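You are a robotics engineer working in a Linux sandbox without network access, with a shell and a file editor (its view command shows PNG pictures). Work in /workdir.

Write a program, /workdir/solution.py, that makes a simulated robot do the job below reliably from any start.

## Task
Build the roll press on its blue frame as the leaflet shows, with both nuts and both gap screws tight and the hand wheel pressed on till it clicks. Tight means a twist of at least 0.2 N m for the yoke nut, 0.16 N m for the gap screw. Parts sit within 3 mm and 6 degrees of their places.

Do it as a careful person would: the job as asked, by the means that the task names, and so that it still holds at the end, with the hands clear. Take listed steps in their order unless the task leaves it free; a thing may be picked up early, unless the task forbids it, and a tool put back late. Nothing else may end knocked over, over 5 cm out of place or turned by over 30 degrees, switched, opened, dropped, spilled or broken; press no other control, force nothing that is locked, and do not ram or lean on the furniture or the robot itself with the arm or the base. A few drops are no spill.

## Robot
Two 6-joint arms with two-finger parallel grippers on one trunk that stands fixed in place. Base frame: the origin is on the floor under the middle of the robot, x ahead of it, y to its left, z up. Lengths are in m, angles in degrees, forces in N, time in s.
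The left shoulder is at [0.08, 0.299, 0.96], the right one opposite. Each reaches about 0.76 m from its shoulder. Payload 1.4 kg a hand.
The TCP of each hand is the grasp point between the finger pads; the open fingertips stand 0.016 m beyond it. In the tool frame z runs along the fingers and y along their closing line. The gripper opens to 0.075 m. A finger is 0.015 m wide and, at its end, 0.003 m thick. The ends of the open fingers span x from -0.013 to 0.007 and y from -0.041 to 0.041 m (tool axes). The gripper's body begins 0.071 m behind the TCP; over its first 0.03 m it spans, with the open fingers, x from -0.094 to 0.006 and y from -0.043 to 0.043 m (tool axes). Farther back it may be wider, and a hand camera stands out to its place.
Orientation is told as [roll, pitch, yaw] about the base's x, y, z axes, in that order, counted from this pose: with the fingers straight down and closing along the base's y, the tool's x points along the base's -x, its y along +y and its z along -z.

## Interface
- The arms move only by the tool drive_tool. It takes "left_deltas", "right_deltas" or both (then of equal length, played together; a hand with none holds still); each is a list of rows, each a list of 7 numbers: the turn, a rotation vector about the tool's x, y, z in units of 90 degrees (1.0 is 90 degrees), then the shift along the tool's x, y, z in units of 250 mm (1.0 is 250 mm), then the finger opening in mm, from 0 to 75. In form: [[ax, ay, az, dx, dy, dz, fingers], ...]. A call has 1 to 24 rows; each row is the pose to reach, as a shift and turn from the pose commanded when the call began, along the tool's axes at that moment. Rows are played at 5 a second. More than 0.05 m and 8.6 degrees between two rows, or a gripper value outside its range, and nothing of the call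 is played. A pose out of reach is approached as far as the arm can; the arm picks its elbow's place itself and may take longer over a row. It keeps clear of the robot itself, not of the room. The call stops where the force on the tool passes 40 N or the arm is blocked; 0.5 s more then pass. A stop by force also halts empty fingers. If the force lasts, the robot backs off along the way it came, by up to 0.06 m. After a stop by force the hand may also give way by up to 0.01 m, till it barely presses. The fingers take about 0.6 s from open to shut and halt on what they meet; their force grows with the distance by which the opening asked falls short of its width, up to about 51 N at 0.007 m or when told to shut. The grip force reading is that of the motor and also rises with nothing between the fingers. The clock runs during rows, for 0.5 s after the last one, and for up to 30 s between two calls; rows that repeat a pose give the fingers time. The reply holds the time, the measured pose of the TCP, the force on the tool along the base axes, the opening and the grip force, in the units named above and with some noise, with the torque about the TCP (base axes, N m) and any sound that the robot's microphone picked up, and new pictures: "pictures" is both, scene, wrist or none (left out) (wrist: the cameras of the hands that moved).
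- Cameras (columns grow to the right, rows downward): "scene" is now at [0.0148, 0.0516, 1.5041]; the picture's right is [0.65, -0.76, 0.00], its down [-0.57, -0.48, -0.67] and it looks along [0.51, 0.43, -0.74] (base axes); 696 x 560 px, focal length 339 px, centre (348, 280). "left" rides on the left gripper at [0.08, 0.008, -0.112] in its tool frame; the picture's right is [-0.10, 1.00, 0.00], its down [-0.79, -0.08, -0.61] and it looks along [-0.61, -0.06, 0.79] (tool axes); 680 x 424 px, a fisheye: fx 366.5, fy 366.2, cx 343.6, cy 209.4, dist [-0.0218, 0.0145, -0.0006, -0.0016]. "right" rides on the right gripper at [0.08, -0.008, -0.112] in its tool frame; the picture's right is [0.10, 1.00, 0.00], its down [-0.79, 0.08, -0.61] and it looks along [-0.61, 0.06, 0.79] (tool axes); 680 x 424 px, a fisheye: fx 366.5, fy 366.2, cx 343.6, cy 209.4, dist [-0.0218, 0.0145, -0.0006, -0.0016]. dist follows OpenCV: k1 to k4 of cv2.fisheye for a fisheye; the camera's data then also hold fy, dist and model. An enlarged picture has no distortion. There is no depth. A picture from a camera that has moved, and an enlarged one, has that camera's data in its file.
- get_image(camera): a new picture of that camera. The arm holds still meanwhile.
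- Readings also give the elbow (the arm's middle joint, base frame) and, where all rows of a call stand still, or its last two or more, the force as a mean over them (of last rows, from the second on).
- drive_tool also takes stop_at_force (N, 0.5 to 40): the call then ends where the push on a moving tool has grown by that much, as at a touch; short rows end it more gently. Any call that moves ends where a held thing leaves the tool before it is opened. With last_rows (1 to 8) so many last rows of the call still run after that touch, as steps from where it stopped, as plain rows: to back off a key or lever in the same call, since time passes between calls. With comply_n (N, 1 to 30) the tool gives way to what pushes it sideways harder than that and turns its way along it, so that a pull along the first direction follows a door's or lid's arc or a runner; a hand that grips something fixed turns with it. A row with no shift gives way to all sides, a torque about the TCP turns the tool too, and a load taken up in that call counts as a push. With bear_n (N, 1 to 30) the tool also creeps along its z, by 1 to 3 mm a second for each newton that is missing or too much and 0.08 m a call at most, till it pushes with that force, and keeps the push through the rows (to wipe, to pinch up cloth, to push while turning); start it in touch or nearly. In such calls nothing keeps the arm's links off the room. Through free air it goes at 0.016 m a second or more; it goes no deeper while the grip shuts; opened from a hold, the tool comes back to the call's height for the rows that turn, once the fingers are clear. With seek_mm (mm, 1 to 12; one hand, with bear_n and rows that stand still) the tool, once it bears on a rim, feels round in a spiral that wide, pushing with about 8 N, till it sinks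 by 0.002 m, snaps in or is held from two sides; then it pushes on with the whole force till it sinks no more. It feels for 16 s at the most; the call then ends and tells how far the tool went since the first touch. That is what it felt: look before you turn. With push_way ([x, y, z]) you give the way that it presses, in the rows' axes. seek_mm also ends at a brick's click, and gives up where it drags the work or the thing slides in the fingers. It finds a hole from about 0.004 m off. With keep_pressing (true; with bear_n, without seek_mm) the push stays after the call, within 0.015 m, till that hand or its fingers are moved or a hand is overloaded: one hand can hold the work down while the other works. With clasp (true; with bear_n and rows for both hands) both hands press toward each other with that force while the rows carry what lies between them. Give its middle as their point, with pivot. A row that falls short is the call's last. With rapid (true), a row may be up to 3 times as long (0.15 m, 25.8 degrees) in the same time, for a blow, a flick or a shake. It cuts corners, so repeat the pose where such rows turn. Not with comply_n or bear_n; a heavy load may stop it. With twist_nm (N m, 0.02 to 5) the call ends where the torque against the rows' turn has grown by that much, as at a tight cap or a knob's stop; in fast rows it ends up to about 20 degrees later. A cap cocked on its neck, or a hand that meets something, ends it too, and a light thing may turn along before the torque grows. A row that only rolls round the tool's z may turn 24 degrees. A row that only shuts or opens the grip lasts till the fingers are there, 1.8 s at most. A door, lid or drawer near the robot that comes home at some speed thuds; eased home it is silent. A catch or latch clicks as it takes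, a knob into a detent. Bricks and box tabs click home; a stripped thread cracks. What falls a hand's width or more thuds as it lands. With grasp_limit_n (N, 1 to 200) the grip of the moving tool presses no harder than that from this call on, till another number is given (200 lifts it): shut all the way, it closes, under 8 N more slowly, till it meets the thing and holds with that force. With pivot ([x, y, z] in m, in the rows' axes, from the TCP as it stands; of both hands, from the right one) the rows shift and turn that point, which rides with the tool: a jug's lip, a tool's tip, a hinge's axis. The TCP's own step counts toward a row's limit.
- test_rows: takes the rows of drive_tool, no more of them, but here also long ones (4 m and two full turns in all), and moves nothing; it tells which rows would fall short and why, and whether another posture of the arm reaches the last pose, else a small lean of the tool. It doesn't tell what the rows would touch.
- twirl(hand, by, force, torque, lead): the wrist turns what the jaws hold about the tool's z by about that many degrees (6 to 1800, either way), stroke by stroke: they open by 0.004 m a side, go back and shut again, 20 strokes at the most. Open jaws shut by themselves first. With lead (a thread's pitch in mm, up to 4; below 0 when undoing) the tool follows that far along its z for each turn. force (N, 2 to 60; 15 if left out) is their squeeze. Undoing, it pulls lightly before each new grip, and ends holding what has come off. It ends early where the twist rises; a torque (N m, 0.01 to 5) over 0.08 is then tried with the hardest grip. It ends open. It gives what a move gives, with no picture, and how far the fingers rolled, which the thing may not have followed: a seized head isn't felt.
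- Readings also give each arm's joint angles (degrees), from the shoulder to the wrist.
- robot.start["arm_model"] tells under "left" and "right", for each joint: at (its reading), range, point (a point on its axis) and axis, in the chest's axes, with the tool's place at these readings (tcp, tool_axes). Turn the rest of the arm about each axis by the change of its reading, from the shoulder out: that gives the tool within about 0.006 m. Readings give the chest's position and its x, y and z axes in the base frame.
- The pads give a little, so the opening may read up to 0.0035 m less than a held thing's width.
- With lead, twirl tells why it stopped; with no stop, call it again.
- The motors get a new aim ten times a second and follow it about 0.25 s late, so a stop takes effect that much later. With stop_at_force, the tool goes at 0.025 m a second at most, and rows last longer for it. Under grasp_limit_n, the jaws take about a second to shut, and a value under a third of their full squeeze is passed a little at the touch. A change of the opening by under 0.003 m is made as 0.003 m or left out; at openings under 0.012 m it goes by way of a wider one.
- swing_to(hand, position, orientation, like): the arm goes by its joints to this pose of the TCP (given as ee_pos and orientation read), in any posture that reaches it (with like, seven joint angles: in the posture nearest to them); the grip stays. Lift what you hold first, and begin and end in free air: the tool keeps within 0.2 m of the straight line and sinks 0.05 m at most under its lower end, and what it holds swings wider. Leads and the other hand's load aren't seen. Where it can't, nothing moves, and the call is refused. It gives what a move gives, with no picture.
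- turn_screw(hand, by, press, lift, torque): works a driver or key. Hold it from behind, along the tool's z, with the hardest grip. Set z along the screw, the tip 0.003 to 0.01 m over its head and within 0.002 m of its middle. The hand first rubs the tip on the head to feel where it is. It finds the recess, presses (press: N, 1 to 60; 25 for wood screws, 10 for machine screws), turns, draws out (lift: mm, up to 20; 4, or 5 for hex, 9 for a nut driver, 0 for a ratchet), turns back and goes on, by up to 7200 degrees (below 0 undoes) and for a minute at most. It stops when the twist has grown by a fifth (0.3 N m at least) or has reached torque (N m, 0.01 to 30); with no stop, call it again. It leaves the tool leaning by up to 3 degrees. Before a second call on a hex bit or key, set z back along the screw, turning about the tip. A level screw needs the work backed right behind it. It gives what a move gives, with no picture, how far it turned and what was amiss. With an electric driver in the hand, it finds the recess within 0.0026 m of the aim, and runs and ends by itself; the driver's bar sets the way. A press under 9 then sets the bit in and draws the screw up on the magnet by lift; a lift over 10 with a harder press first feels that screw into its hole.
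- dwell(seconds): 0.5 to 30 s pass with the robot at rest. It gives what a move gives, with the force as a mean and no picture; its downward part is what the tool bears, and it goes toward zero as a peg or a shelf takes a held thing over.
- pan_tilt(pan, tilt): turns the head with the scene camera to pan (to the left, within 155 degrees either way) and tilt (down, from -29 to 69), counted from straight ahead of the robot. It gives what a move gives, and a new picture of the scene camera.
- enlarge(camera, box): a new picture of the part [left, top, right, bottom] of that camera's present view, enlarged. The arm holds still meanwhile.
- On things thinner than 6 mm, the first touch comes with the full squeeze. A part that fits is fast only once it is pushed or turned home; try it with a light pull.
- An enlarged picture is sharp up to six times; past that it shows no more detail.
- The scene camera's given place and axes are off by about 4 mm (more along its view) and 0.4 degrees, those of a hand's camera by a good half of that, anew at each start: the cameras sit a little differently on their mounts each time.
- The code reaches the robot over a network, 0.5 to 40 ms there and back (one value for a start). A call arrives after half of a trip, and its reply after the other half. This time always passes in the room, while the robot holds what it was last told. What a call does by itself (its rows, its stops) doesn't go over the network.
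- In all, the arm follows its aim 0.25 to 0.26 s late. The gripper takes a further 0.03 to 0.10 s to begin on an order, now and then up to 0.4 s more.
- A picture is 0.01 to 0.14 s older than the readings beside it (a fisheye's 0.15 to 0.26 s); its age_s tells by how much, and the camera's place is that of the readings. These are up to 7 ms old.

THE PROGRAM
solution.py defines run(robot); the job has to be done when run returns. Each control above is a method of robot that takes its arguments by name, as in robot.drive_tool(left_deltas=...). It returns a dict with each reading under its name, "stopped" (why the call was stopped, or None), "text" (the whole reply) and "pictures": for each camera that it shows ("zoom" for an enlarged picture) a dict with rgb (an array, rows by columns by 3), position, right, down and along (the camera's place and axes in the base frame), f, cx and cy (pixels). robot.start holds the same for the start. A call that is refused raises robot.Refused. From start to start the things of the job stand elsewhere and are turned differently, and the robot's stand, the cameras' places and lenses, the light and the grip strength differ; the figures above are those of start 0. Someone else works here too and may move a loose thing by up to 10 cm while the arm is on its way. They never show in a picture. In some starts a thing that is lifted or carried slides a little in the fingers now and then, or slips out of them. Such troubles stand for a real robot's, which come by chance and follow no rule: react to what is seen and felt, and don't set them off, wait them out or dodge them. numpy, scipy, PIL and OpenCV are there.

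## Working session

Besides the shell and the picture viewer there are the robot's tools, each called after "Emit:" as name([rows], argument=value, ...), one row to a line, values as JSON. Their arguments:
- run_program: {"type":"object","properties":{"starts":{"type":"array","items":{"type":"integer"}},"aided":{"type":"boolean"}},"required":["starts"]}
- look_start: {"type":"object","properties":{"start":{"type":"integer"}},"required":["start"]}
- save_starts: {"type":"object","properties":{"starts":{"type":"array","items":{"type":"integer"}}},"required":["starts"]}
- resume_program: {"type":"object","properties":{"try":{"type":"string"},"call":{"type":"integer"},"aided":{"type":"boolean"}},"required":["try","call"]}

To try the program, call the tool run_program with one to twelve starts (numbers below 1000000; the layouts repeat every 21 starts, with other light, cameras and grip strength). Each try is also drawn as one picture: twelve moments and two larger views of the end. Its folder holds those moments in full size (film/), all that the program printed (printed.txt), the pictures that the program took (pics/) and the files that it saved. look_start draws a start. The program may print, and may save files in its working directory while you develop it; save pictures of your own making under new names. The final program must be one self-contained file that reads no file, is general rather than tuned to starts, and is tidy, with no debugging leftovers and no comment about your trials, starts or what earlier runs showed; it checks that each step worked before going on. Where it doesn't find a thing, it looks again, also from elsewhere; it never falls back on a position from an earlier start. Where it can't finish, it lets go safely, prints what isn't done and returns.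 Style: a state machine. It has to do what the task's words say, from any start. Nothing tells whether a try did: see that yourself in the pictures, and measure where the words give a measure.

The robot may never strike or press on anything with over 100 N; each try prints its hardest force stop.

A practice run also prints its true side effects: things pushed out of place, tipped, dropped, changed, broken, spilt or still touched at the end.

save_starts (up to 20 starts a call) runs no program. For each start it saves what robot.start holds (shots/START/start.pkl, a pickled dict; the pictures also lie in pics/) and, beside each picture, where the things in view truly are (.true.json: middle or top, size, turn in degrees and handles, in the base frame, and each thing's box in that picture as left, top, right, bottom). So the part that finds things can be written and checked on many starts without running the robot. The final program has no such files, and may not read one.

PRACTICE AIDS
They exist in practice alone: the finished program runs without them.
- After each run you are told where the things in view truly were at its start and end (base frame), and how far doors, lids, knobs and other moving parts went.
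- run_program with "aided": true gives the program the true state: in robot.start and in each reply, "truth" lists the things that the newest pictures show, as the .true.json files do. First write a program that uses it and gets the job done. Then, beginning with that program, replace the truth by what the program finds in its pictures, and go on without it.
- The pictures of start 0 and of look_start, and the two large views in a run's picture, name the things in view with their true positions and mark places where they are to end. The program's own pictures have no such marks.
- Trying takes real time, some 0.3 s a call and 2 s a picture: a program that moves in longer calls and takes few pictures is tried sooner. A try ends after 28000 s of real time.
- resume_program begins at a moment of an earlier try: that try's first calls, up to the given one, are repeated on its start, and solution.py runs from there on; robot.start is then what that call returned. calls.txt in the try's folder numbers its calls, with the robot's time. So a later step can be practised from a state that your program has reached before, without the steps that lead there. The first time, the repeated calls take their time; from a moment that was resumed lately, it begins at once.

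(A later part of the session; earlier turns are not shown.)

View /workdir/w/m1.png

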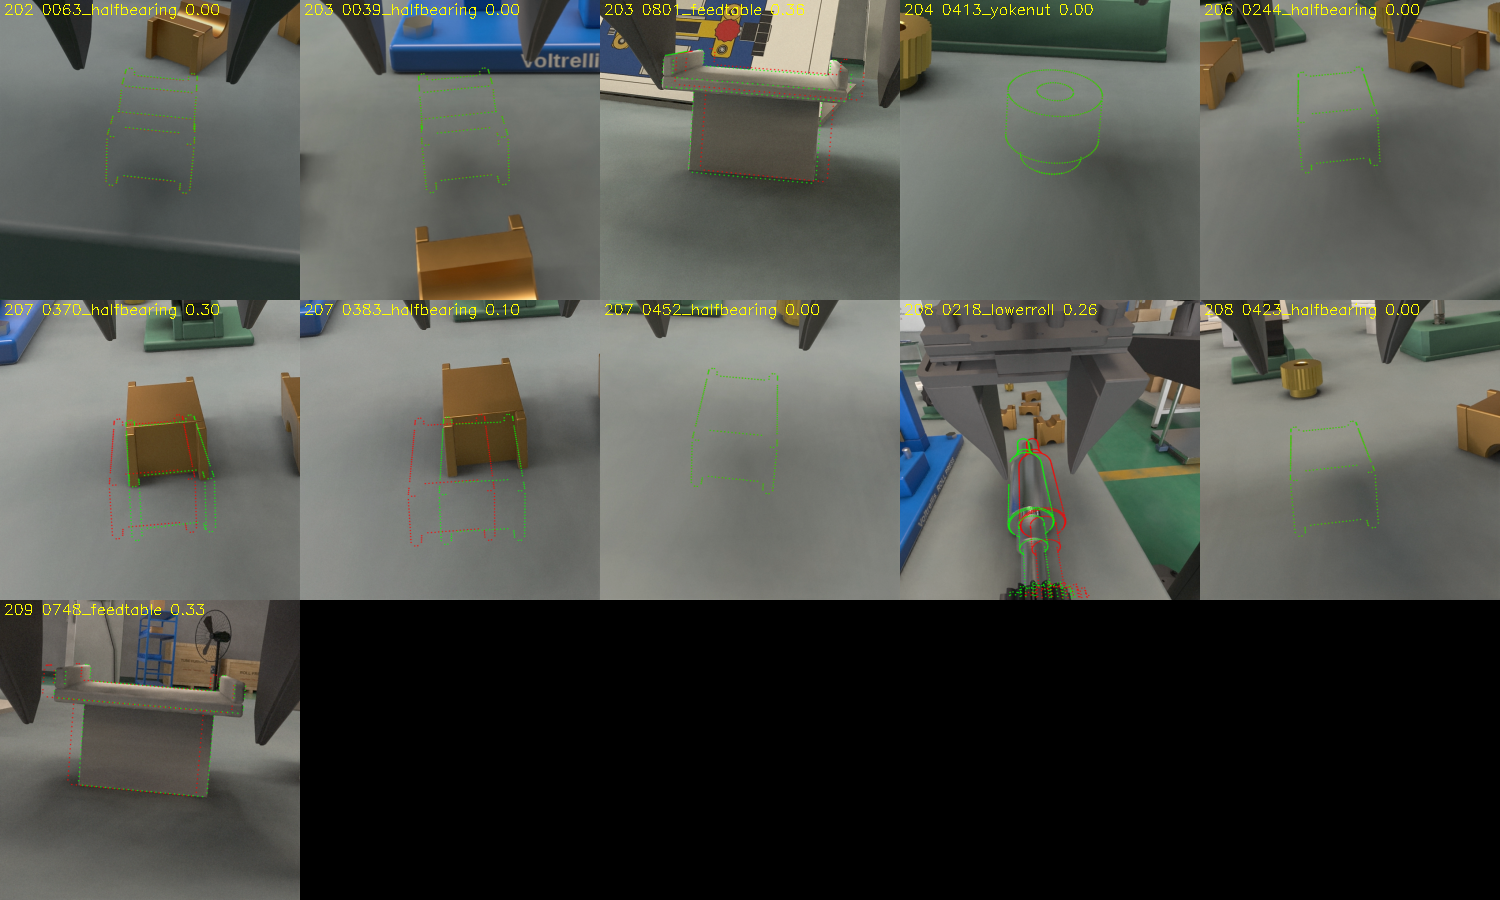

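```bash
cd /workdir; export OMP_NUM_THREADS=1; f(){ awk -v a=$2 -v b=$3 '{n=substr($1,2)+0} n>=a&&n<=b' runs/038_start$1/notes.txt | grep -v "==" | sed -E 's/ +/ /g; s/\[ /[/g; s/ \]/]/g' | cut -c1-130 | sed "s/^/$1 /"; }; f 207 340 402; f 208 214 300 | head -60
```

```text
207 [342 547s] settled 6 2.0 [1.21 -0.83 1.92 1.03 -0.94 0.29]
207 [343 547s] locate 0.75 [-0.71 -1.17 -0.07 -0.02 0.01 -0.12] chi 4.9
207 [349 554s] settled 6 2.07 [0.18 -1.5 0.71 0.08 -0.51 -0.04]
207 [350 556s] dive [0.64 -0.45 6.78 0. -0. 0.09] -2.39 [-1.11 1.69 -3.]
207 [351 557s] dive [0.59 -0.48 6.77 -0.01 -0. 0.08] -2.247 [-0.6 0.7 -3.2]
207 [352 558s] dive [0.63 -0.62 6.79 -0.05 -0. 0.06] -3.853 [1.3 0.41 -0.8]
207 [354 559s] locate 0.72 [0.52 0.5 0.28 -0.02 -0.01 0.01] chi 0.9
207 [360 567s] settled 6 1.31 [0.97 -0.09 0.48 -0.4 0.02 -0.01]
207 [361 567s] locate 0.73 [0.18 -0.03 0.21 -0.05 -0.03 -0.04] chi 0.3
207 [362 569s] settled 1 0.83 [-0.41 -0.23 -0.68 -0.51 0.34 -0.17]
207 [363 569s] locate 0.76 [0.05 -0.06 0.04 -0.06 -0.02 -0.] chi 0.1
207 [364 570s] dive [-0.8 1.92 1.11 0.93 -0. 0.03] 5.621 [0.1 0.3 -6.4]
207 [364 570s] lowered [-0.8 1.92 1.11 0.93 -0. 0.03] 0.0 [0.1 0.3 -6.4]
207 [367 574s] locate 0.76 [1.34 -0.41 0.68 -0.17 -0.11 -0.05] chi 3.8
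207 [367 574s] check upper roll 0.6 183 [0.26 0.13 0.5 0.51 -0. -0.03] 0.56 0.39
207 [367 574s] plan left upper half bearing left (4.1, [('l', 593)], 10) [0.64 0. -0.77] [0.64 0. -0.77] 11.917
207 [370 582s] part half bearing 0.3 [0.56 -5. 0.32 0.04 0.01 -2.15]
207 [370 582s] TROUBLE the half bearing is not where it was seen
207 [380 593s] stock 10 of 10 [] [('half b', [-164, -178], 0.89, [-0.0, 0.0, -1.0])]
207 [380 593s] plan left upper half bearing left (4.1, [('l', 592)], 11) [0.57 -0.01 -0.82] [0.57 0. -0.82] 13.0
207 [383 613s] part half bearing 0.1 [0.64 -9.52 -0.04 0.05 -0. 1.82]
207 [383 613s] TROUBLE the half bearing is not where it was seen
207 [393 624s] stock 10 of 10 [] [('half b', [-164, -178], 0.88, [-0.0, 0.0, -1.0])]
207 [393 624s] plan left upper half bearing left (4.2, [('l', 509)], 4) [0.57 -0.01 -0.82] [0.57 0. -0.82] 13.0
207 [397 646s] locate 0.91 [-2.94 -1.01 -1.71 0.12 0.04 -0.79] chi 2.4
207 [397 646s] part half bearing 0.91 [-1.93 -0.96 -0.09 0.09 0.05 -0.76]
207 [400 649s] locate 0.93 [1.93 -0.79 -0.64 0.12 0.19 0.19] chi 1.1
207 [400 649s] part half bearing 0.93 [1.4 -0.51 -0.08 0.09 0.15 0.15]
208 [216 321s] plan lower roll lower (0.7, [('l', 3)], 0) [-0. -0.36 -0.93] [0.38 -0.34 -0.86] 0.0
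208 [218 324s] part lower roll 0.26 [9.01 -1.13 0.14 0.04 0.92 1.35]
208 [218 324s] TROUBLE the lower roll is not where it was seen
208 [230 332s] stock 14 of 14 [0.52 0.] [('lower ', [-162, 35], 0.48)]
208 [230 332s] plan lower roll lower (1.0, [('r', 9)], 3) [0.06 0.33 -0.94] [0.38 0.34 -0.86] 0.0
208 [233 371s] locate 0.45 [3.34 2.18 1.51 0.36 -1.25 0.02] chi 3.2
208 [233 371s] part lower roll 0.45 [1.89 1.54 -0.06 0.22 -1.25 0.04]
208 [236 375s] locate 0.38 [-1.52 1.02 -0.45 0.14 0.54 0.75] chi 0.7
208 [236 375s] part lower roll 0.38 [-0.94 0.68 -0.05 0.11 0.55 0.72]
208 [241 382s] settled 5 0.49 [-0.12 -0.32 -0.45 -0.61 -0.09 -0.02]
208 [242 383s] width 33.3 32.8
208 [245 389s] locate 0.67 [1.37 2.01 2.71 0.1 0.03 -0.19] chi 5.9
208 [246 389s] held 0.49 [0.14 -0.4 0.64 0.82 -0.8 0.03]
208 [247 392s] settled 1 0.77 [0.41 0.96 1.26 -0.17 1.12 -0.17]
208 [249 395s] locate 0.68 [0.16 -3.78 -1.12 0.02 0.03 -0.37] chi 7.6
208 [255 404s] settled 6 2.28 [1.84 1.02 4.33 0.91 0.58 0.33]
208 [257 406s] locate 0.69 [-0.16 -0.4 0.37 -0.03 0.04 -0.1] chi 1.3
208 [259 409s] settled 2 0.97 [-0.28 -0.08 -0.38 0.78 0.96 0.39]
208 [260 409s] locate 0.7 [0.32 -0.19 0.09 -0.01 -0. -0.06] chi 1.1
208 [261 410s] dive [0.5 0.85 7.09 -1.18 0. -0.3] -3.762 [-2.7 -1. -1.3]
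208 [262 412s] dive [0.26 0.73 7.05 -1.23 -0. -0.32] -2.13 [-3.2 -2.3 -3.6]
208 [263 413s] dive [0.26 1.12 6.81 -1.26 0. -0.35] -4.963 [1.2 0.4 0.9]
208 [265 414s] held 0.51 [0.08 0.27 -0.62 1.27 -1. -0.03]
208 [267 417s] locate 0.7 [-0.01 -0.59 0.17 -0. 0.02 -0.08] chi 1.5
208 [271 423s] settled 4 0.75 [-0.48 -0.36 -2.07 -0.05 0.7 -0.04]
208 [272 423s] locate 0.49 [-0.64 -0.62 -0.36 -0.02 0. -0.11] chi 4.6
208 [275 428s] settled 3 0.7 [-0.13 -0.33 -1.53 -0.25 0.78 0.11]
208 [276 428s] locate 0.71 [0.44 0.01 0.09 -0.01 -0. -0.02] chi 0.9
208 [277 429s] settled 1 0.79 [0.61 0.19 1.32 0.12 0.7 -0.35]
208 [278 429s] locate 0.7 [-0.01 -0.01 -0.02 -0.02 -0. -0.02] chi 0.1
208 [279 431s] dive [-0.63 -0.54 6.02 -0.46 -0. 0.33] 0.693 [-0.4 -0.5 -6.3]
208 [280 432s] dive [-0.81 -1.42 1.09 -0.75 -0. 0.22] 5.03 [-3.2 -2.1 -5.4]
208 [280 432s] lowered [-0.81 -1.42 1.09 -0.75 -0. 0.22] 0.0 [-3.2 -2.1 -5.4]
208 [283 436s] locate 0.39 [-3.52 -0.03 -0.02 -0.01 0.21 0.02] chi 8.0
208 [283 436s] check lower roll 0.41 103 [-0.85 0.02 -0.27 0.07 -4.12 0.17] 0.31 0.17
208 [283 436s] plan left double bearing left (0.7, [('l', 62)], 0) [0.49 0.07 -0.87] [0.5 0. -0.87] 2.333
208 [288 455s] locate 0.78 [1.06 -0.95 0.18 -0.04 0.11 0.38] chi 0.3
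208 [288 455s] part double bearing 0.78 [0.78 -0.75 0.01 -0.03 0.09 0.37]
208 [291 459s] locate 0.93 [-3. -1.54 0.75 0.01 0.2 -0.36] chi 2.0
208 [291 459s] part double bearing 0.93 [-2.2 -1.11 0.11 0.01 0.15 -0.31]
208 [293 461s] settled 2 0.83 [-0.48 0.77 -0.58 0.24 -0.8 0.08]
208 [294 462s] width 24.9 25.0
208 [297 469s] locate 0.78 [0.93 -2.18 2.19 -0.03 -0.33 -0.13] chi 6.1
208 [298 469s] held 0.95 [-0.12 0.22 0.07 0.11 0.59 0.14]
```

```bash
cd /workdir && wc -l src/*.py && ls runs | tail -5
```

```text
    81 src/a_geom.py
   193 src/b_shape.py
   159 src/c_models.py
   256 src/d_vision.py
    83 src/e_arm.py
   122 src/e_parts.py
   306 src/f_arm.py
   224 src/g_find.py
   373 src/h_plan.py
   650 src/j_job.py
  2447 total
038_start218
039_start206
040_start206
041_start206
042_start206
```

```bash
cd /workdir && cat src/j_job.py | head -520
```

```text
# ---------------------------------------------------------------- the job

PARKED = np.array([0, 10, 95, 60, 90, 0]) * DEG
PATIENCE = 8  # the setbacks at one step after which the job is given up
STANDOFF = 5 * MM  # how far before its guides a part is lined up
# Where its guides are tried if it does not go in at once: along the hand's reach and along its closing line.
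FEELERS = np.array([(0, 0), (0, 0), (1.5, 0), (-1.5, 0), (0, 1), (0, -1), (3, 0), (-3, 0), (4.5, 0), (-4.5, 0)]) * MM
PITCH = 1.25 * MM
TIGHT = {NUT: 0.2, SCREW: 0.16}
DRAG, FREE_TWIST = 0.1, 0.1  # what the joints' friction adds to the reading of a twist, and the most that a free thread takes
NEARLY_DOWN = 3 * MM


def tolerance(across, along, turn, line, axle=np.zeros(3)):
    """Weights for a miss: so much across a line, so much along it, and so much of a turn count as 1.
    A turn about the axle matters little."""
    weights = np.zeros((6, 6))
    weights[:3, :3] = (np.eye(3) - np.outer(line, line)) / across + np.outer(line, line) / along
    weights[3:, 3:] = (np.eye(3) - 0.7 * np.outer(axle, axle)) / turn
    return weights


def carried_over(T, doubt):
    """A pose's covariance, given in some axes, in the axes of T as seen from those."""
    R = T[:3, :3].T
    A = np.block([[R, -R @ skew(T[:3, 3])], [np.zeros((3, 3)), R]])
    return A @ doubt @ A.T


def fit_in_guides(view, seat, blockers):
    """The best fit of a part that is in its seat or on its way there; in doubt, the seated one."""
    kind = seat.kind
    info = np.linalg.inv(np.linalg.inv(spread((0.5, 0.5, 1.5), 1)) + np.outer(kind.spin, kind.spin) * (8 * DEG) ** 2)
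    rises = np.arange(0, seat.entry + 4 * MM, 3 * MM)
    fits = [search_pose(kind.shape, seat.at(rise), info, view, blockers, 0, kind.spins) for rise in rises]
    fit = max(fits, key=lambda f: f.merit + 0.08 * (seat.rise(f.T) < 2.5 * MM))
    note("check", seat.name, round(fit.share, 2), fit.count, pose_step(seat.T, fit.T) / UNITS, round(fits[0].merit, 2), round(max(f.merit for f in fits[2:]), 2))  # DEV
    return fit


def pushing(force):
    return np.r_[force, 0, 0, 0]


class Job:
    """A state machine: each state is a method that returns the next one. A step that fails raises Trouble."""

    def __init__(self, robot):
        self.robot = robot
        self.hands, self.arms = [Arm(robot, hand) for hand in SIDE], []  # all arms, and those that reach the frame
        self.seats = press_seats()  # the ones that are still empty
        self.pan = robot.start["head pan, tilt"][0]
        self.bench = self.wide = self.busy = self.move = self.winding = None
        self.height = None  # how far the nut or screw that is on its thread has still to go
        self.troubles, self.failed, self.searched = [], [], False

    def run(self, state):
        while state and len(self.troubles) < PATIENCE + 3:
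            checkpoint(self, state)  # DEV
            try:
                state = state()
            except (Trouble, self.robot.Refused) as trouble:
                note("TROUBLE", trouble)  # DEV
                self.troubles.append(str(trouble))
                state = self.recover
        if self.seats:
            print(f"Stopped: {self.troubles[-1]}. Not done: {', '.join(seat.name for seat in self.seats)}.")
        else:
            print("The roll press is built.")

    def recover(self):
        """Get the hand free, then go on from what is seen."""
        arm, move = self.busy, self.move
        if move:
            self.failed.append((move.arm, move.grip))
        if arm and arm.load:
            return self.put_back
        if arm and arm.opening < arm.width - 2 * MM:
            arm.grip(arm.width + 6 * MM)
        if len(self.troubles) >= PATIENCE:
            return self.finish
        if self.bench is None:
            return self.begin
        return self.inspect if self.height is not None or move and self.over_seat(move.arm) else self.survey

    def finish(self):
        self.park()

    # ---- moving about

    def parked(self, arm):
        return PARKED + JOINT[0] * (-SIDE[arm.hand] * self.pan - 80) * DEG

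    def travel(self, arm, goal):
        """Take an arm, with what it holds, to a tool pose or to joint angles; the other arm makes room first."""
        if self.busy not in (None, arm):
            self.park()
        self.busy = arm
        for berth in (15 * MM, 20 * MM, 45 * MM):
            arm.anchor()
            arm.follow(passage(arm, arm.solve(goal)[0] if goal.ndim == 2 else goal, self.bench.solids(), berth))
            if not arm.stopped:
                return
            if berth > 15 * MM:
                arm.anchor()
                arm.follow(way_back(arm, 60 * MM), free=False)
        raise Trouble("the arm is held up on its way")

    def park(self):
        if self.busy is not None:
            self.travel(self.busy, self.parked(self.busy))
            self.busy = None

    def blockers(self, arm=None, without=None):
        """What may hide things from a camera."""
        things = [(shape, T, 0.5 * MM) for shape, T in self.bench.visible(without)]
        return things + ([(hand_shape(arm.hand, arm.width, False), arm.tool(), 1.5 * MM)] if arm else [])

    def least_share(self, kind):
        """How much of a part's outline a picture must confirm; less after each setback."""
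        return max(0.3, kind.sure - 0.05 * len(self.troubles))

    # ---- getting to know the bench

    def begin(self):
        """Swing the arms out of the view and find the frame."""
        for arm in self.hands:
            arm.swing(self.parked(arm))
        for turn in (0, 45, -45, 90, -90):
            self.wide = View(self.robot.pan_tilt(pan=float(np.clip(self.pan + turn, -150, 150)), tilt=54)["pictures"]["scene"])
            frame = find_frame(self.robot, self.wide)
            if frame is not None:
                break
        else:
            raise Trouble("the blue frame is not to be seen")
        self.bench = Bench(inv(turned(frame, self.wide.told[:3, 3], np.cross(frame[:3, 2], EZ))))
        self.wide.T = inv(frame) @ self.wide.told
        for arm in self.hands:
            arm.stand(self.bench.base)
        note("frame", frame[:3, 3], heading(frame) / DEG)  # DEV
        return self.survey

    def close_up(self, points):
        return enlarged(self.robot, self.wide, points)

    def take_stock(self, views, close_up, arm=None):
        """List the loose parts from these pictures; one that they do not show stays where it was last seen."""
        kinds, known, self.bench.parts = [seat.kind for seat in self.seats], self.bench.parts, []
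        blockers = self.blockers(arm)
        found = detect(views, kinds, blockers)
        for part in [p for p in found if p.certain()] + known + found:
            places = sum(LOOKS[kind] is LOOKS[part.kind] for kind in kinds)
            if sum(LOOKS[p.kind] is LOOKS[part.kind] for p in self.bench.parts) < places and not any(map(part.overlaps, self.bench.parts)):
                self.bench.add(part)
        rolls = [part for part in self.bench.parts if part.kind in ROLLS]
        ends = [measure_roll(roll, close_up, blockers) if roll in found else float(roll.kind is UPPER_ROLL) for roll in rolls]
        for roll, end in zip(rolls, ends):
            roll.kind = UPPER_ROLL if LOWER_ROLL not in kinds or end > (np.mean(ends) if len(ends) > 1 else 0.3) else LOWER_ROLL
        note("stock", len(self.bench.parts), "of", len(kinds), np.array(ends), [(p.kind.name[:6], np.round(p.middle()[:2] / MM).astype(int).tolist(), round(float(p.merit), 2)) + (() if p.stand or p.T[2, 2] > 0.9 else (p.T[2, :3].round(1).tolist(),)) for p in self.bench.parts if p in found and not any(norm(p.middle() - k.middle()) < 0.012 for k in known)])  # DEV

    def survey(self):
        """Look over the whole bench with the head camera."""
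        self.park()
        size = np.diff(BENCH_AREA, axis=0)[0] / (2, 4)
        middles = [np.r_[BENCH_AREA[0] + size * (i + 0.5, j + 0.5), 0] for i in range(2) for j in range(4)]
        views = [self.close_up(around(middle, size / 2 + 0.02, (0, 0.04))) for middle in middles]
        keep_views(views)  # DEV
        self.take_stock(list(filter(None, views)), self.close_up)
        self.searched = False
        return self.choose if self.arms else self.calibrate

    def calibrate(self):
        """Each arm that reaches the frame looks at it from several sides."""
        useful = []
        for arm in self.hands:
            views = [(0.06 * EZ, 0, 5, 0.38), (0.06 * EZ, 35, 5, 0.32), (0.06 * EZ, -35, 5, 0.32), (0.08 * EZ, 0, 40, 0.3)]
            if norm(apply(arm.base, shoulder(arm.hand))[:2]) > 0.7:
                continue
            fits = 0
            for target, *how in views:
                T = vantage(arm, target, self.bench.solids(), *how)
                if T is not None:
                    self.travel(arm, T)
                    search = (0.08, 0.03, 0.02, 0.02)[fits]
                    view = arm.look(around(np.zeros(3), 0.1 + search, (0, 0.12)))
                    fits += arm.locate(view, FRAME, np.eye(4), np.zeros((6, 6)), self.blockers(arm)[1:], search, 0.4).share >= 0.4
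            if fits < 2:
                raise Trouble("a hand camera does not find the frame")
            useful.append(arm)
        if not useful:
            raise Trouble("the frame is out of reach")
        note("calibrated", [(a.hand, a.state[BASE] / MM, a.state[OFFSETS] / DEG) for a in useful])  # DEV
        self.arms = useful
        return self.choose

    def search(self):
        """Look for missing parts with the hand cameras, first where the last part was handled or the head sees least."""
        self.searched = True
        near = self.move.part.middle() if self.move else apply(self.bench.base, shoulder(self.arms[0].hand))
        spots = [np.array([x, y, 0]) for x in (-0.17, 0.1) for y in (-0.42, -0.17, 0.1, 0.35)]
        for spot in sorted(spots, key=lambda spot: norm((spot - near)[:2])):
            arm = min(self.arms, key=lambda a: norm(apply(a.base, shoulder(a.hand)) - spot))
            T = vantage(arm, spot, self.bench.solids(), 0, -35, 0.33)
            if T is not None and len(self.bench.parts) < len(self.seats):
                self.travel(arm, T)
                view = arm.look()
                keep_views([view])  # DEV
                self.take_stock([view], arm.look, arm)
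        return self.choose

    # ---- taking a part

    def choose(self):
        """Plan the next move."""
        if not self.seats or len(self.troubles) >= PATIENCE:
            return self.finish
        if len(self.bench.parts) < len(self.seats) and not self.searched:
            return self.search
        seat, self.move = self.seats[0], None
        parts = [part for part in self.bench.parts if part.kind is seat.kind]
        if not parts:
            raise Trouble(f"no {seat.kind.name} is to be seen")
        self.move = move = best_move(self.arms, parts, seat, self.bench, self.failed)
        if move is None:
            raise Trouble(f"no arm can bring the {seat.name} to its place")
        note("plan", seat.name, move.seat.name[:5], move.note, (move.part.T @ move.take)[:3, 2], (move.seat.T @ move.give)[:3, 2], move.release / MM)  # DEV
        return self.pick

    def sight_part(self, search):
        """Fit the part that is to be taken in a new picture; tells how far it lies from where it was thought to."""
        move = self.move
        arm, part, kind, before = move.arm, move.part, move.part.kind, move.part.T
        view = arm.look(around(part.middle(), 0.8 * kind.shape.size + search, (-0.02, 0.02)))
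        blockers, least = self.blockers(arm, part), self.least_share(kind)
        fit = arm.locate(view, kind.shape, before, kind.doubt(before, 3, 3, 0.7 if part.stand else 0.2), blockers, search, least, kind.guesses)
        note("part", kind.name, round(fit.share, 2), pose_step(before, fit.T) / UNITS)  # DEV
        if fit.share < least:
            self.bench.parts.remove(part)
            raise Trouble(f"the {kind.name} is not where it was seen")
        if kind is LOWER_ROLL and (long_end(view, fit.T, blockers) or 0) > 0.5:
            self.bench.parts = [p for p in self.bench.parts if p.kind not in ROLLS]
            self.bench.add(Part(UPPER_ROLL, before, part.stand))
            raise Trouble("the roll under the hand is the upper one")
        part.T, grasp = kind.levelled(before, fit.T), before @ move.take
        move.take = kind.own_turn(part.T[:3, :3].T @ before[:3, :3]) @ move.take
        step = pose_step(grasp, part.T @ move.take)
        return norm(step[:3]) + 0.04 * norm(step[3:])

    def pick(self):
        move = self.move
        arm, part = move.arm, move.part
        hover = hover_over(part.kind) * EZ
        arm.opening = move.grip.wide
        self.travel(arm, shifted(part.T @ move.take, hover))
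        if self.sight_part(15 * MM) > 15 * MM:
            self.troubles.append(f"the {part.kind.name} does not stay in its place")
            return self.choose
        above = shifted(part.T @ move.take, hover)
        if norm((above - arm.tool())[:2, 3]) > 4 * MM:
            arm.go(above)
        arm.go(part.T @ move.take)
        if self.sight_part(4 * MM) > 8 * MM:
            self.troubles.append(f"the {part.kind.name} does not stay in its place")
            arm.go(shifted(arm.tool(), hover))
            return self.choose
        T = part.T @ move.take
        if arm.settle(T, T[:3, 3], tolerance(1.5 * MM, 1.5 * MM, 2 * DEG, EZ), 10) > 1.6:
            raise Trouble(f"the fingers do not get round the {part.kind.name}")
        arm.grip(0)
        note("width", arm.width / MM, move.grip.width / MM)  # DEV
        if abs(arm.width + 0.5 * MM - move.grip.width) > 3 * MM:
            raise Trouble(f"the grip on the {part.kind.name} failed")
        self.bench.parts.remove(part)
        arm.take(part.kind, step_pose(move.take, pose_step(T, arm.tool()) * (1, 0, 1, 0, 1, 0)))
        arm.go(shifted(arm.tool(), hover))
        return self.carry

    # ---- bringing it

    def tool_for(self, rise):
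        """The tool's pose that brings the held part to its seat, so far short of it."""
        move, hold = self.move, self.move.arm.hold()
        return move.seat.at(rise) @ move.seat.kind.own_turn(move.give[:3, :3] @ hold[:3, :3].T) @ hold

    def rise(self):
        return self.move.seat.rise(self.move.arm.held())

    def over_seat(self, arm):
        move = self.move
        return move.seat in self.seats and norm((move.seat.T @ move.give - arm.tool())[:2, 3]) < 40 * MM

    def sight_press(self, arm, seat, part, search):
        """Fit the frame in a new picture, around the seat that is being filled by a part with this pose.
        Gives that picture, or None if it does not show the frame."""
        yoked = all(other.kind is not YOKE for other in self.seats)
        for reach, least in ((search, 0.3), (search + 12 * MM, 0.2)):
            others = [b for b in self.blockers(arm)[1:] if not (yoked and b[0] is YOKE.shape)] + [(seat.kind.shape, part, 2 * MM)]
            view = arm.look(around(apply(seat.at(seat.entry), seat.kind.shape.middle), 0.07, (-0.07, 0.03)))
            fit = arm.locate(view, YOKED if yoked else FRAME, np.eye(4), np.zeros((6, 6)), others, reach, least)
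            if fit.share >= least:
                return view
            note("  poor frame", fit.share)  # DEV
            arm.doubt[LOCAL, LOCAL] += np.linalg.inv(spread(3, 0.2))
        return None

    def sight_frame(self, search=3 * MM):
        if not self.sight_press(self.move.arm, self.move.seat, self.move.arm.held(), search):
            raise Trouble("the hand camera does not find the frame")

    def sight_held(self):
        """Fit the held part in a close picture, if need be as one that has slid or turned; tells whether it is seen."""
        arm, kind = self.move.arm, self.move.seat.kind
        T, grip, blockers = arm.held(), inv(arm.hold()), self.blockers(arm)
        nods = [inv(grip) @ turned(grip, 8 * MM * EZ, a * DEG * EY) for a in (-30, -20, -10, 10, 20, 30)]
        if seen_edges(kind.shape, T, arm.lens.at(arm.camera()), blockers)[4].sum() < 15:
            return False
        for margin, doubt, guesses in ((4 * MM, spread(2, (0.7, 2, 0.7)), []), (15 * MM, spread((6, 2, 6), (2, 15, 2)), nods)):
            view = arm.look(np.vstack([apply(shifted(T, margin * e), kind.shape.cloud) for e in (EZ, -EZ, EY, -EY, EX, -EX)]), 70)
            info = np.linalg.inv(carried_over(grip, np.linalg.inv(doubt)) + np.outer(kind.spin, kind.spin) * (8 * DEG) ** 2)
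            fit = search_pose(kind.shape, arm.held(), info, view, self.blockers(arm), margin + MM, kind.guesses + guesses)
            note("held", round(fit.share, 2), fit.count, pose_step(arm.held(), fit.T) / UNITS)  # DEV
            if fit.share >= self.least_share(kind):
                arm.load.seen = inv(view.T) @ fit.T
                return True
        return False

    def revise(self):
        """Make sure that the part can be put in as it now lies in the fingers."""
        seat = self.move.seat
        slide = pose_step(seat.T @ self.move.give, self.tool_for(0))
        if norm(slide[:3]) > 5 * MM or norm(slide[3:]) > 6 * DEG:
            move = revised_move(self.move, self.bench)
            note("revised", slide / UNITS, move and move.release / MM)  # DEV
            if move is None:
                raise Trouble(f"the {seat.name} has slid in the fingers")
            self.move = move

    def carry(self):
        arm, seat = self.move.arm, self.move.seat
        self.travel(arm, self.tool_for(seat.approach))
        if seat not in self.seats:
            return self.lay_down
        self.sight_frame(10 * MM)
        if not self.sight_held():
            raise Trouble(f"the {seat.name} is not seen in the fingers")
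        self.revise()
        narrow = seat.approach > seat.entry + 25 * MM and seat.kind is TABLE
        weights = tolerance((1.2 if narrow else 1.5) * MM, 8 * MM, 2 * DEG, seat.way, seat.T[:3, :3] @ seat.kind.spin[3:])
        arm.settle(self.tool_for(seat.approach), seat.tip(seat.approach), weights, 6 if narrow else 3)
        return self.insert

    def put_back(self):
        """Take a part that cannot be put in as it is held back to the bench."""
        arm = self.move.arm
        if self.over_seat(arm):
            arm.go(shifted(arm.tool(), min(0, self.rise() - self.move.seat.approach) * self.move.seat.way), free=False)
        self.move = best_set_down(self.move, self.bench)
        return self.carry

    def lay_down(self):
        move = self.move
        arm, seat = move.arm, move.seat
        self.sight_held()
        arm.go(self.tool_for(8 * MM))
        arm.settle(self.tool_for(6 * MM), seat.tip(6 * MM), tolerance(3 * MM, 2 * MM, 2 * DEG, EZ), 3)
        self.advance(-2 * MM, 1.5)
        T = arm.held()
        arm.unload()
        arm.grip(move.grip.wide)
        self.bench.add(Part(seat.kind, shifted(seat.T, (apply(T, seat.kind.shape.middle) - apply(seat.T, seat.kind.shape.middle)) * (1, 1, 0)),
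                            move.part.stand if seat.T is move.part.T else None))
        arm.go(shifted(arm.tool(), seat.approach * EZ))
        return self.choose

    # ---- putting it in

    def lead(self):
        """The joints' step that advances the held part by a metre, and where that takes the part. As few joints as
        possible share in it: friction then holds the others where they are."""
        arm, way = self.move.arm, self.move.seat.way
        J = arm.slopes(arm.angles(), arm.held()[:3, 3])[:3]
        joints = [1] if way[2] < 0 else [0] if abs(unit(J[:, 0]) @ way) > 0.9 else [0, 3]
        step = np.linalg.lstsq(J[:, joints], way, rcond=None)[0] @ JOINT[joints]
        step /= way @ J @ step
        return step, J @ step

    def advance(self, rise, push=None):
        """Move the held part in or out, up to this rise; with a push, it may meet something."""
        arm, way = self.move.arm, self.move.seat.way
        options = {} if push is None else dict(push=pushing(push * way), free=False)
        arm.follow([arm.angles() + (self.rise() - rise) * self.lead()[0]], **options)

    def align(self, shift):
        """Creep to where an advance leads the part into its guides, until a picture confirms the place."""
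        arm, seat = self.move.arm, self.move.seat
        lever = {YOKE: 70, LOWER_ROLL: 40, UPPER_ROLL: 40, WHEEL: 27}.get(seat.kind, 20)
        for _ in range(4):
            if self.rise() < seat.entry + 2 * MM:
                self.advance(seat.entry + STANDOFF)
            arm.anchor()
            self.sight_frame()
            line = self.lead()[1]
            start = shift - STANDOFF * line
            T, point = shifted(self.tool_for(seat.entry), start), seat.tip(seat.entry) + start
            weights = tolerance(0.7 * MM, 4 * MM, 0.7 / lever, unit(line), seat.T[:3, :3] @ seat.kind.spin[3:])
            if norm(weights @ arm.miss(T, point)) < 1:
                return
            miss = arm.settle(T, point, weights, 6)
        if miss > 5:
            raise Trouble(f"the {seat.name} cannot be lined up")

    def depth(self):
        """How far the held part is in its guides, allowing for the bending of the arm under its push."""
        arm, seat = self.move.arm, self.move.seat
        push = max(0.0, -(arm.force + arm.weight * EZ) @ seat.way)
        return seat.entry - self.rise() - push * (seat.way @ arm.slopes(arm.angles())[:3]) ** 2 @ (2 / RIGIDITY)

    def dive(self):
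        """Lead the part into its guides; tells whether it went in."""
        seat = self.move.seat
        if seat.kind in (NUT, SCREW, TABLE, WHEEL):
            self.advance(seat.entry - 7 * MM, 2.5)
            self.sight_press(self.move.arm, seat, self.move.arm.held(), 3 * MM)
            note("dive", offset(self), (seat.entry - self.rise()) / MM, self.move.arm.force)  # DEV
            room = seat.entry - self.move.release - 1.6 * MM
            return seat.entry - self.rise() > (1.3 * MM if seat.kind in THREADED else np.clip(room, 1.5 * MM, 3 * MM))
        for push in (0, 2.5, 5):
            self.advance(seat.entry - 7 * MM, push)
            note("dive", offset(self), self.depth() / MM, self.move.arm.force)  # DEV
            if self.depth() > min(4 * MM, max(2.5 * MM, seat.entry - self.move.release)):
                return True
        return False

    def insert(self):
        arm, seat = self.move.arm, self.move.seat
        arm.go(self.tool_for(seat.entry + STANDOFF + 2 * MM))
        far = unit(np.cross(seat.way, arm.tool()[:3, 1]))
        for tries, (along, aside) in enumerate(FEELERS):
            if tries % 3 == 1:
                self.advance(seat.entry + STANDOFF)
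                if not self.sight_held() and tries > 1:
                    arm.go(self.tool_for(seat.approach))
                    self.sight_held()
                    self.revise()
                    arm.go(self.tool_for(seat.entry + STANDOFF + 2 * MM))
                self.revise()
            self.align(along * far + aside * np.cross(far, seat.way))
            if self.dive():
                return self.start_thread if seat.kind in THREADED else self.press_on if seat.kind is WHEEL else self.lower
        raise Trouble(f"the {seat.name} does not go in")

    def lower(self):
        move = self.move
        if self.rise() > move.release + 1.5 * MM:
            move.arm.go(self.tool_for(move.release - 1 * MM), stride=6 * MM, free=False)
        note("lowered", offset(self), move.release / MM, move.arm.force)  # DEV
        return self.release

    def press_on(self):
        """Slide the wheel along its shaft, then push harder and harder until it clicks."""
        arm, seat = self.move.arm, self.move.seat
        arm.heard = ""
        for push in (3, 8, 20, 26, 32, 37):
            force = push * seat.way
            route = np.vstack([arm.angles(), arm.line(self.tool_for(max(0.0, self.rise() - 12 * MM)), 5 * MM)])
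            aims = arm.leading(route, np.r_[force, np.cross((arm.held() - arm.tool())[:3, 3], force)])[2]
            arm.send(aims + aims[-1:] * 3)
            note("push", push, offset(self), arm.force, arm.width / MM)  # DEV
            if "snap" in arm.heard or "click" in arm.heard:
                arm.send([arm.resting(arm.angles())] * 3)
                return self.release
        raise Trouble("the hand wheel does not click")

    def release(self):
        move = self.move
        arm, seat = move.arm, move.seat
        T = self.tool_for(seat.approach)
        arm.unload()
        arm.grip(move.grip.loose)
        if seat.kind is TABLE:
            arm.go(shifted(arm.tool(), 14 * MM * EZ), free=False)
            arm.grip(40 * MM)
        arm.go(T)
        return self.complete if seat.kind is WHEEL else self.inspect

    def looks_at_seat(self):
        """Pictures of the seat, each with what hides things in it and the share of an outline that counts as seen:
        from where the hand is, from the head, then from other sides."""
        arm, seat = self.busy or self.move.arm, self.move.seat
        middle = apply(seat.T, seat.kind.shape.middle)
        yield self.sight_press(arm, seat, seat.T, 3 * MM), self.blockers(arm), 0.3
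        self.park()
        yield self.close_up(around(middle, 0.1, (-0.03, 0.05))), self.blockers(), 0.6
        for turn in (25, -25):
            T = vantage(arm, middle, self.bench.solids(), turn, 5, 0.3)
            if T is not None:
                self.travel(arm, T)
                yield self.sight_press(arm, seat, seat.T, 10 * MM), self.blockers(arm), 0.3

    def inspect(self):
        """See that the part is in its seat. One that is stuck on its way there is taken anew."""
        seat, rises, self.height = self.move.seat, [], None
        for view, blockers, least in self.looks_at_seat():
            fit = view and fit_in_guides(view, seat, blockers)
            if fit and fit.share > least:
                rises.append(seat.rise(fit.T))
                if seat.kind in THREADED:
                    self.height = rises[-1]
                    return self.reach_knob
                if rises[-1] < 2.5 * MM and seat.kind is not WHEEL:
                    return self.complete
        self.troubles.append(f"the {seat.name} is not in its place")
        if not rises:
            return self.survey
        self.bench.parts.append(Part(seat.kind, seat.at(np.median(rises))))
        return self.choose

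    def complete(self):
        seat = self.seats.pop(0)
        self.bench.press.append((seat.kind.shape, seat.T))
```

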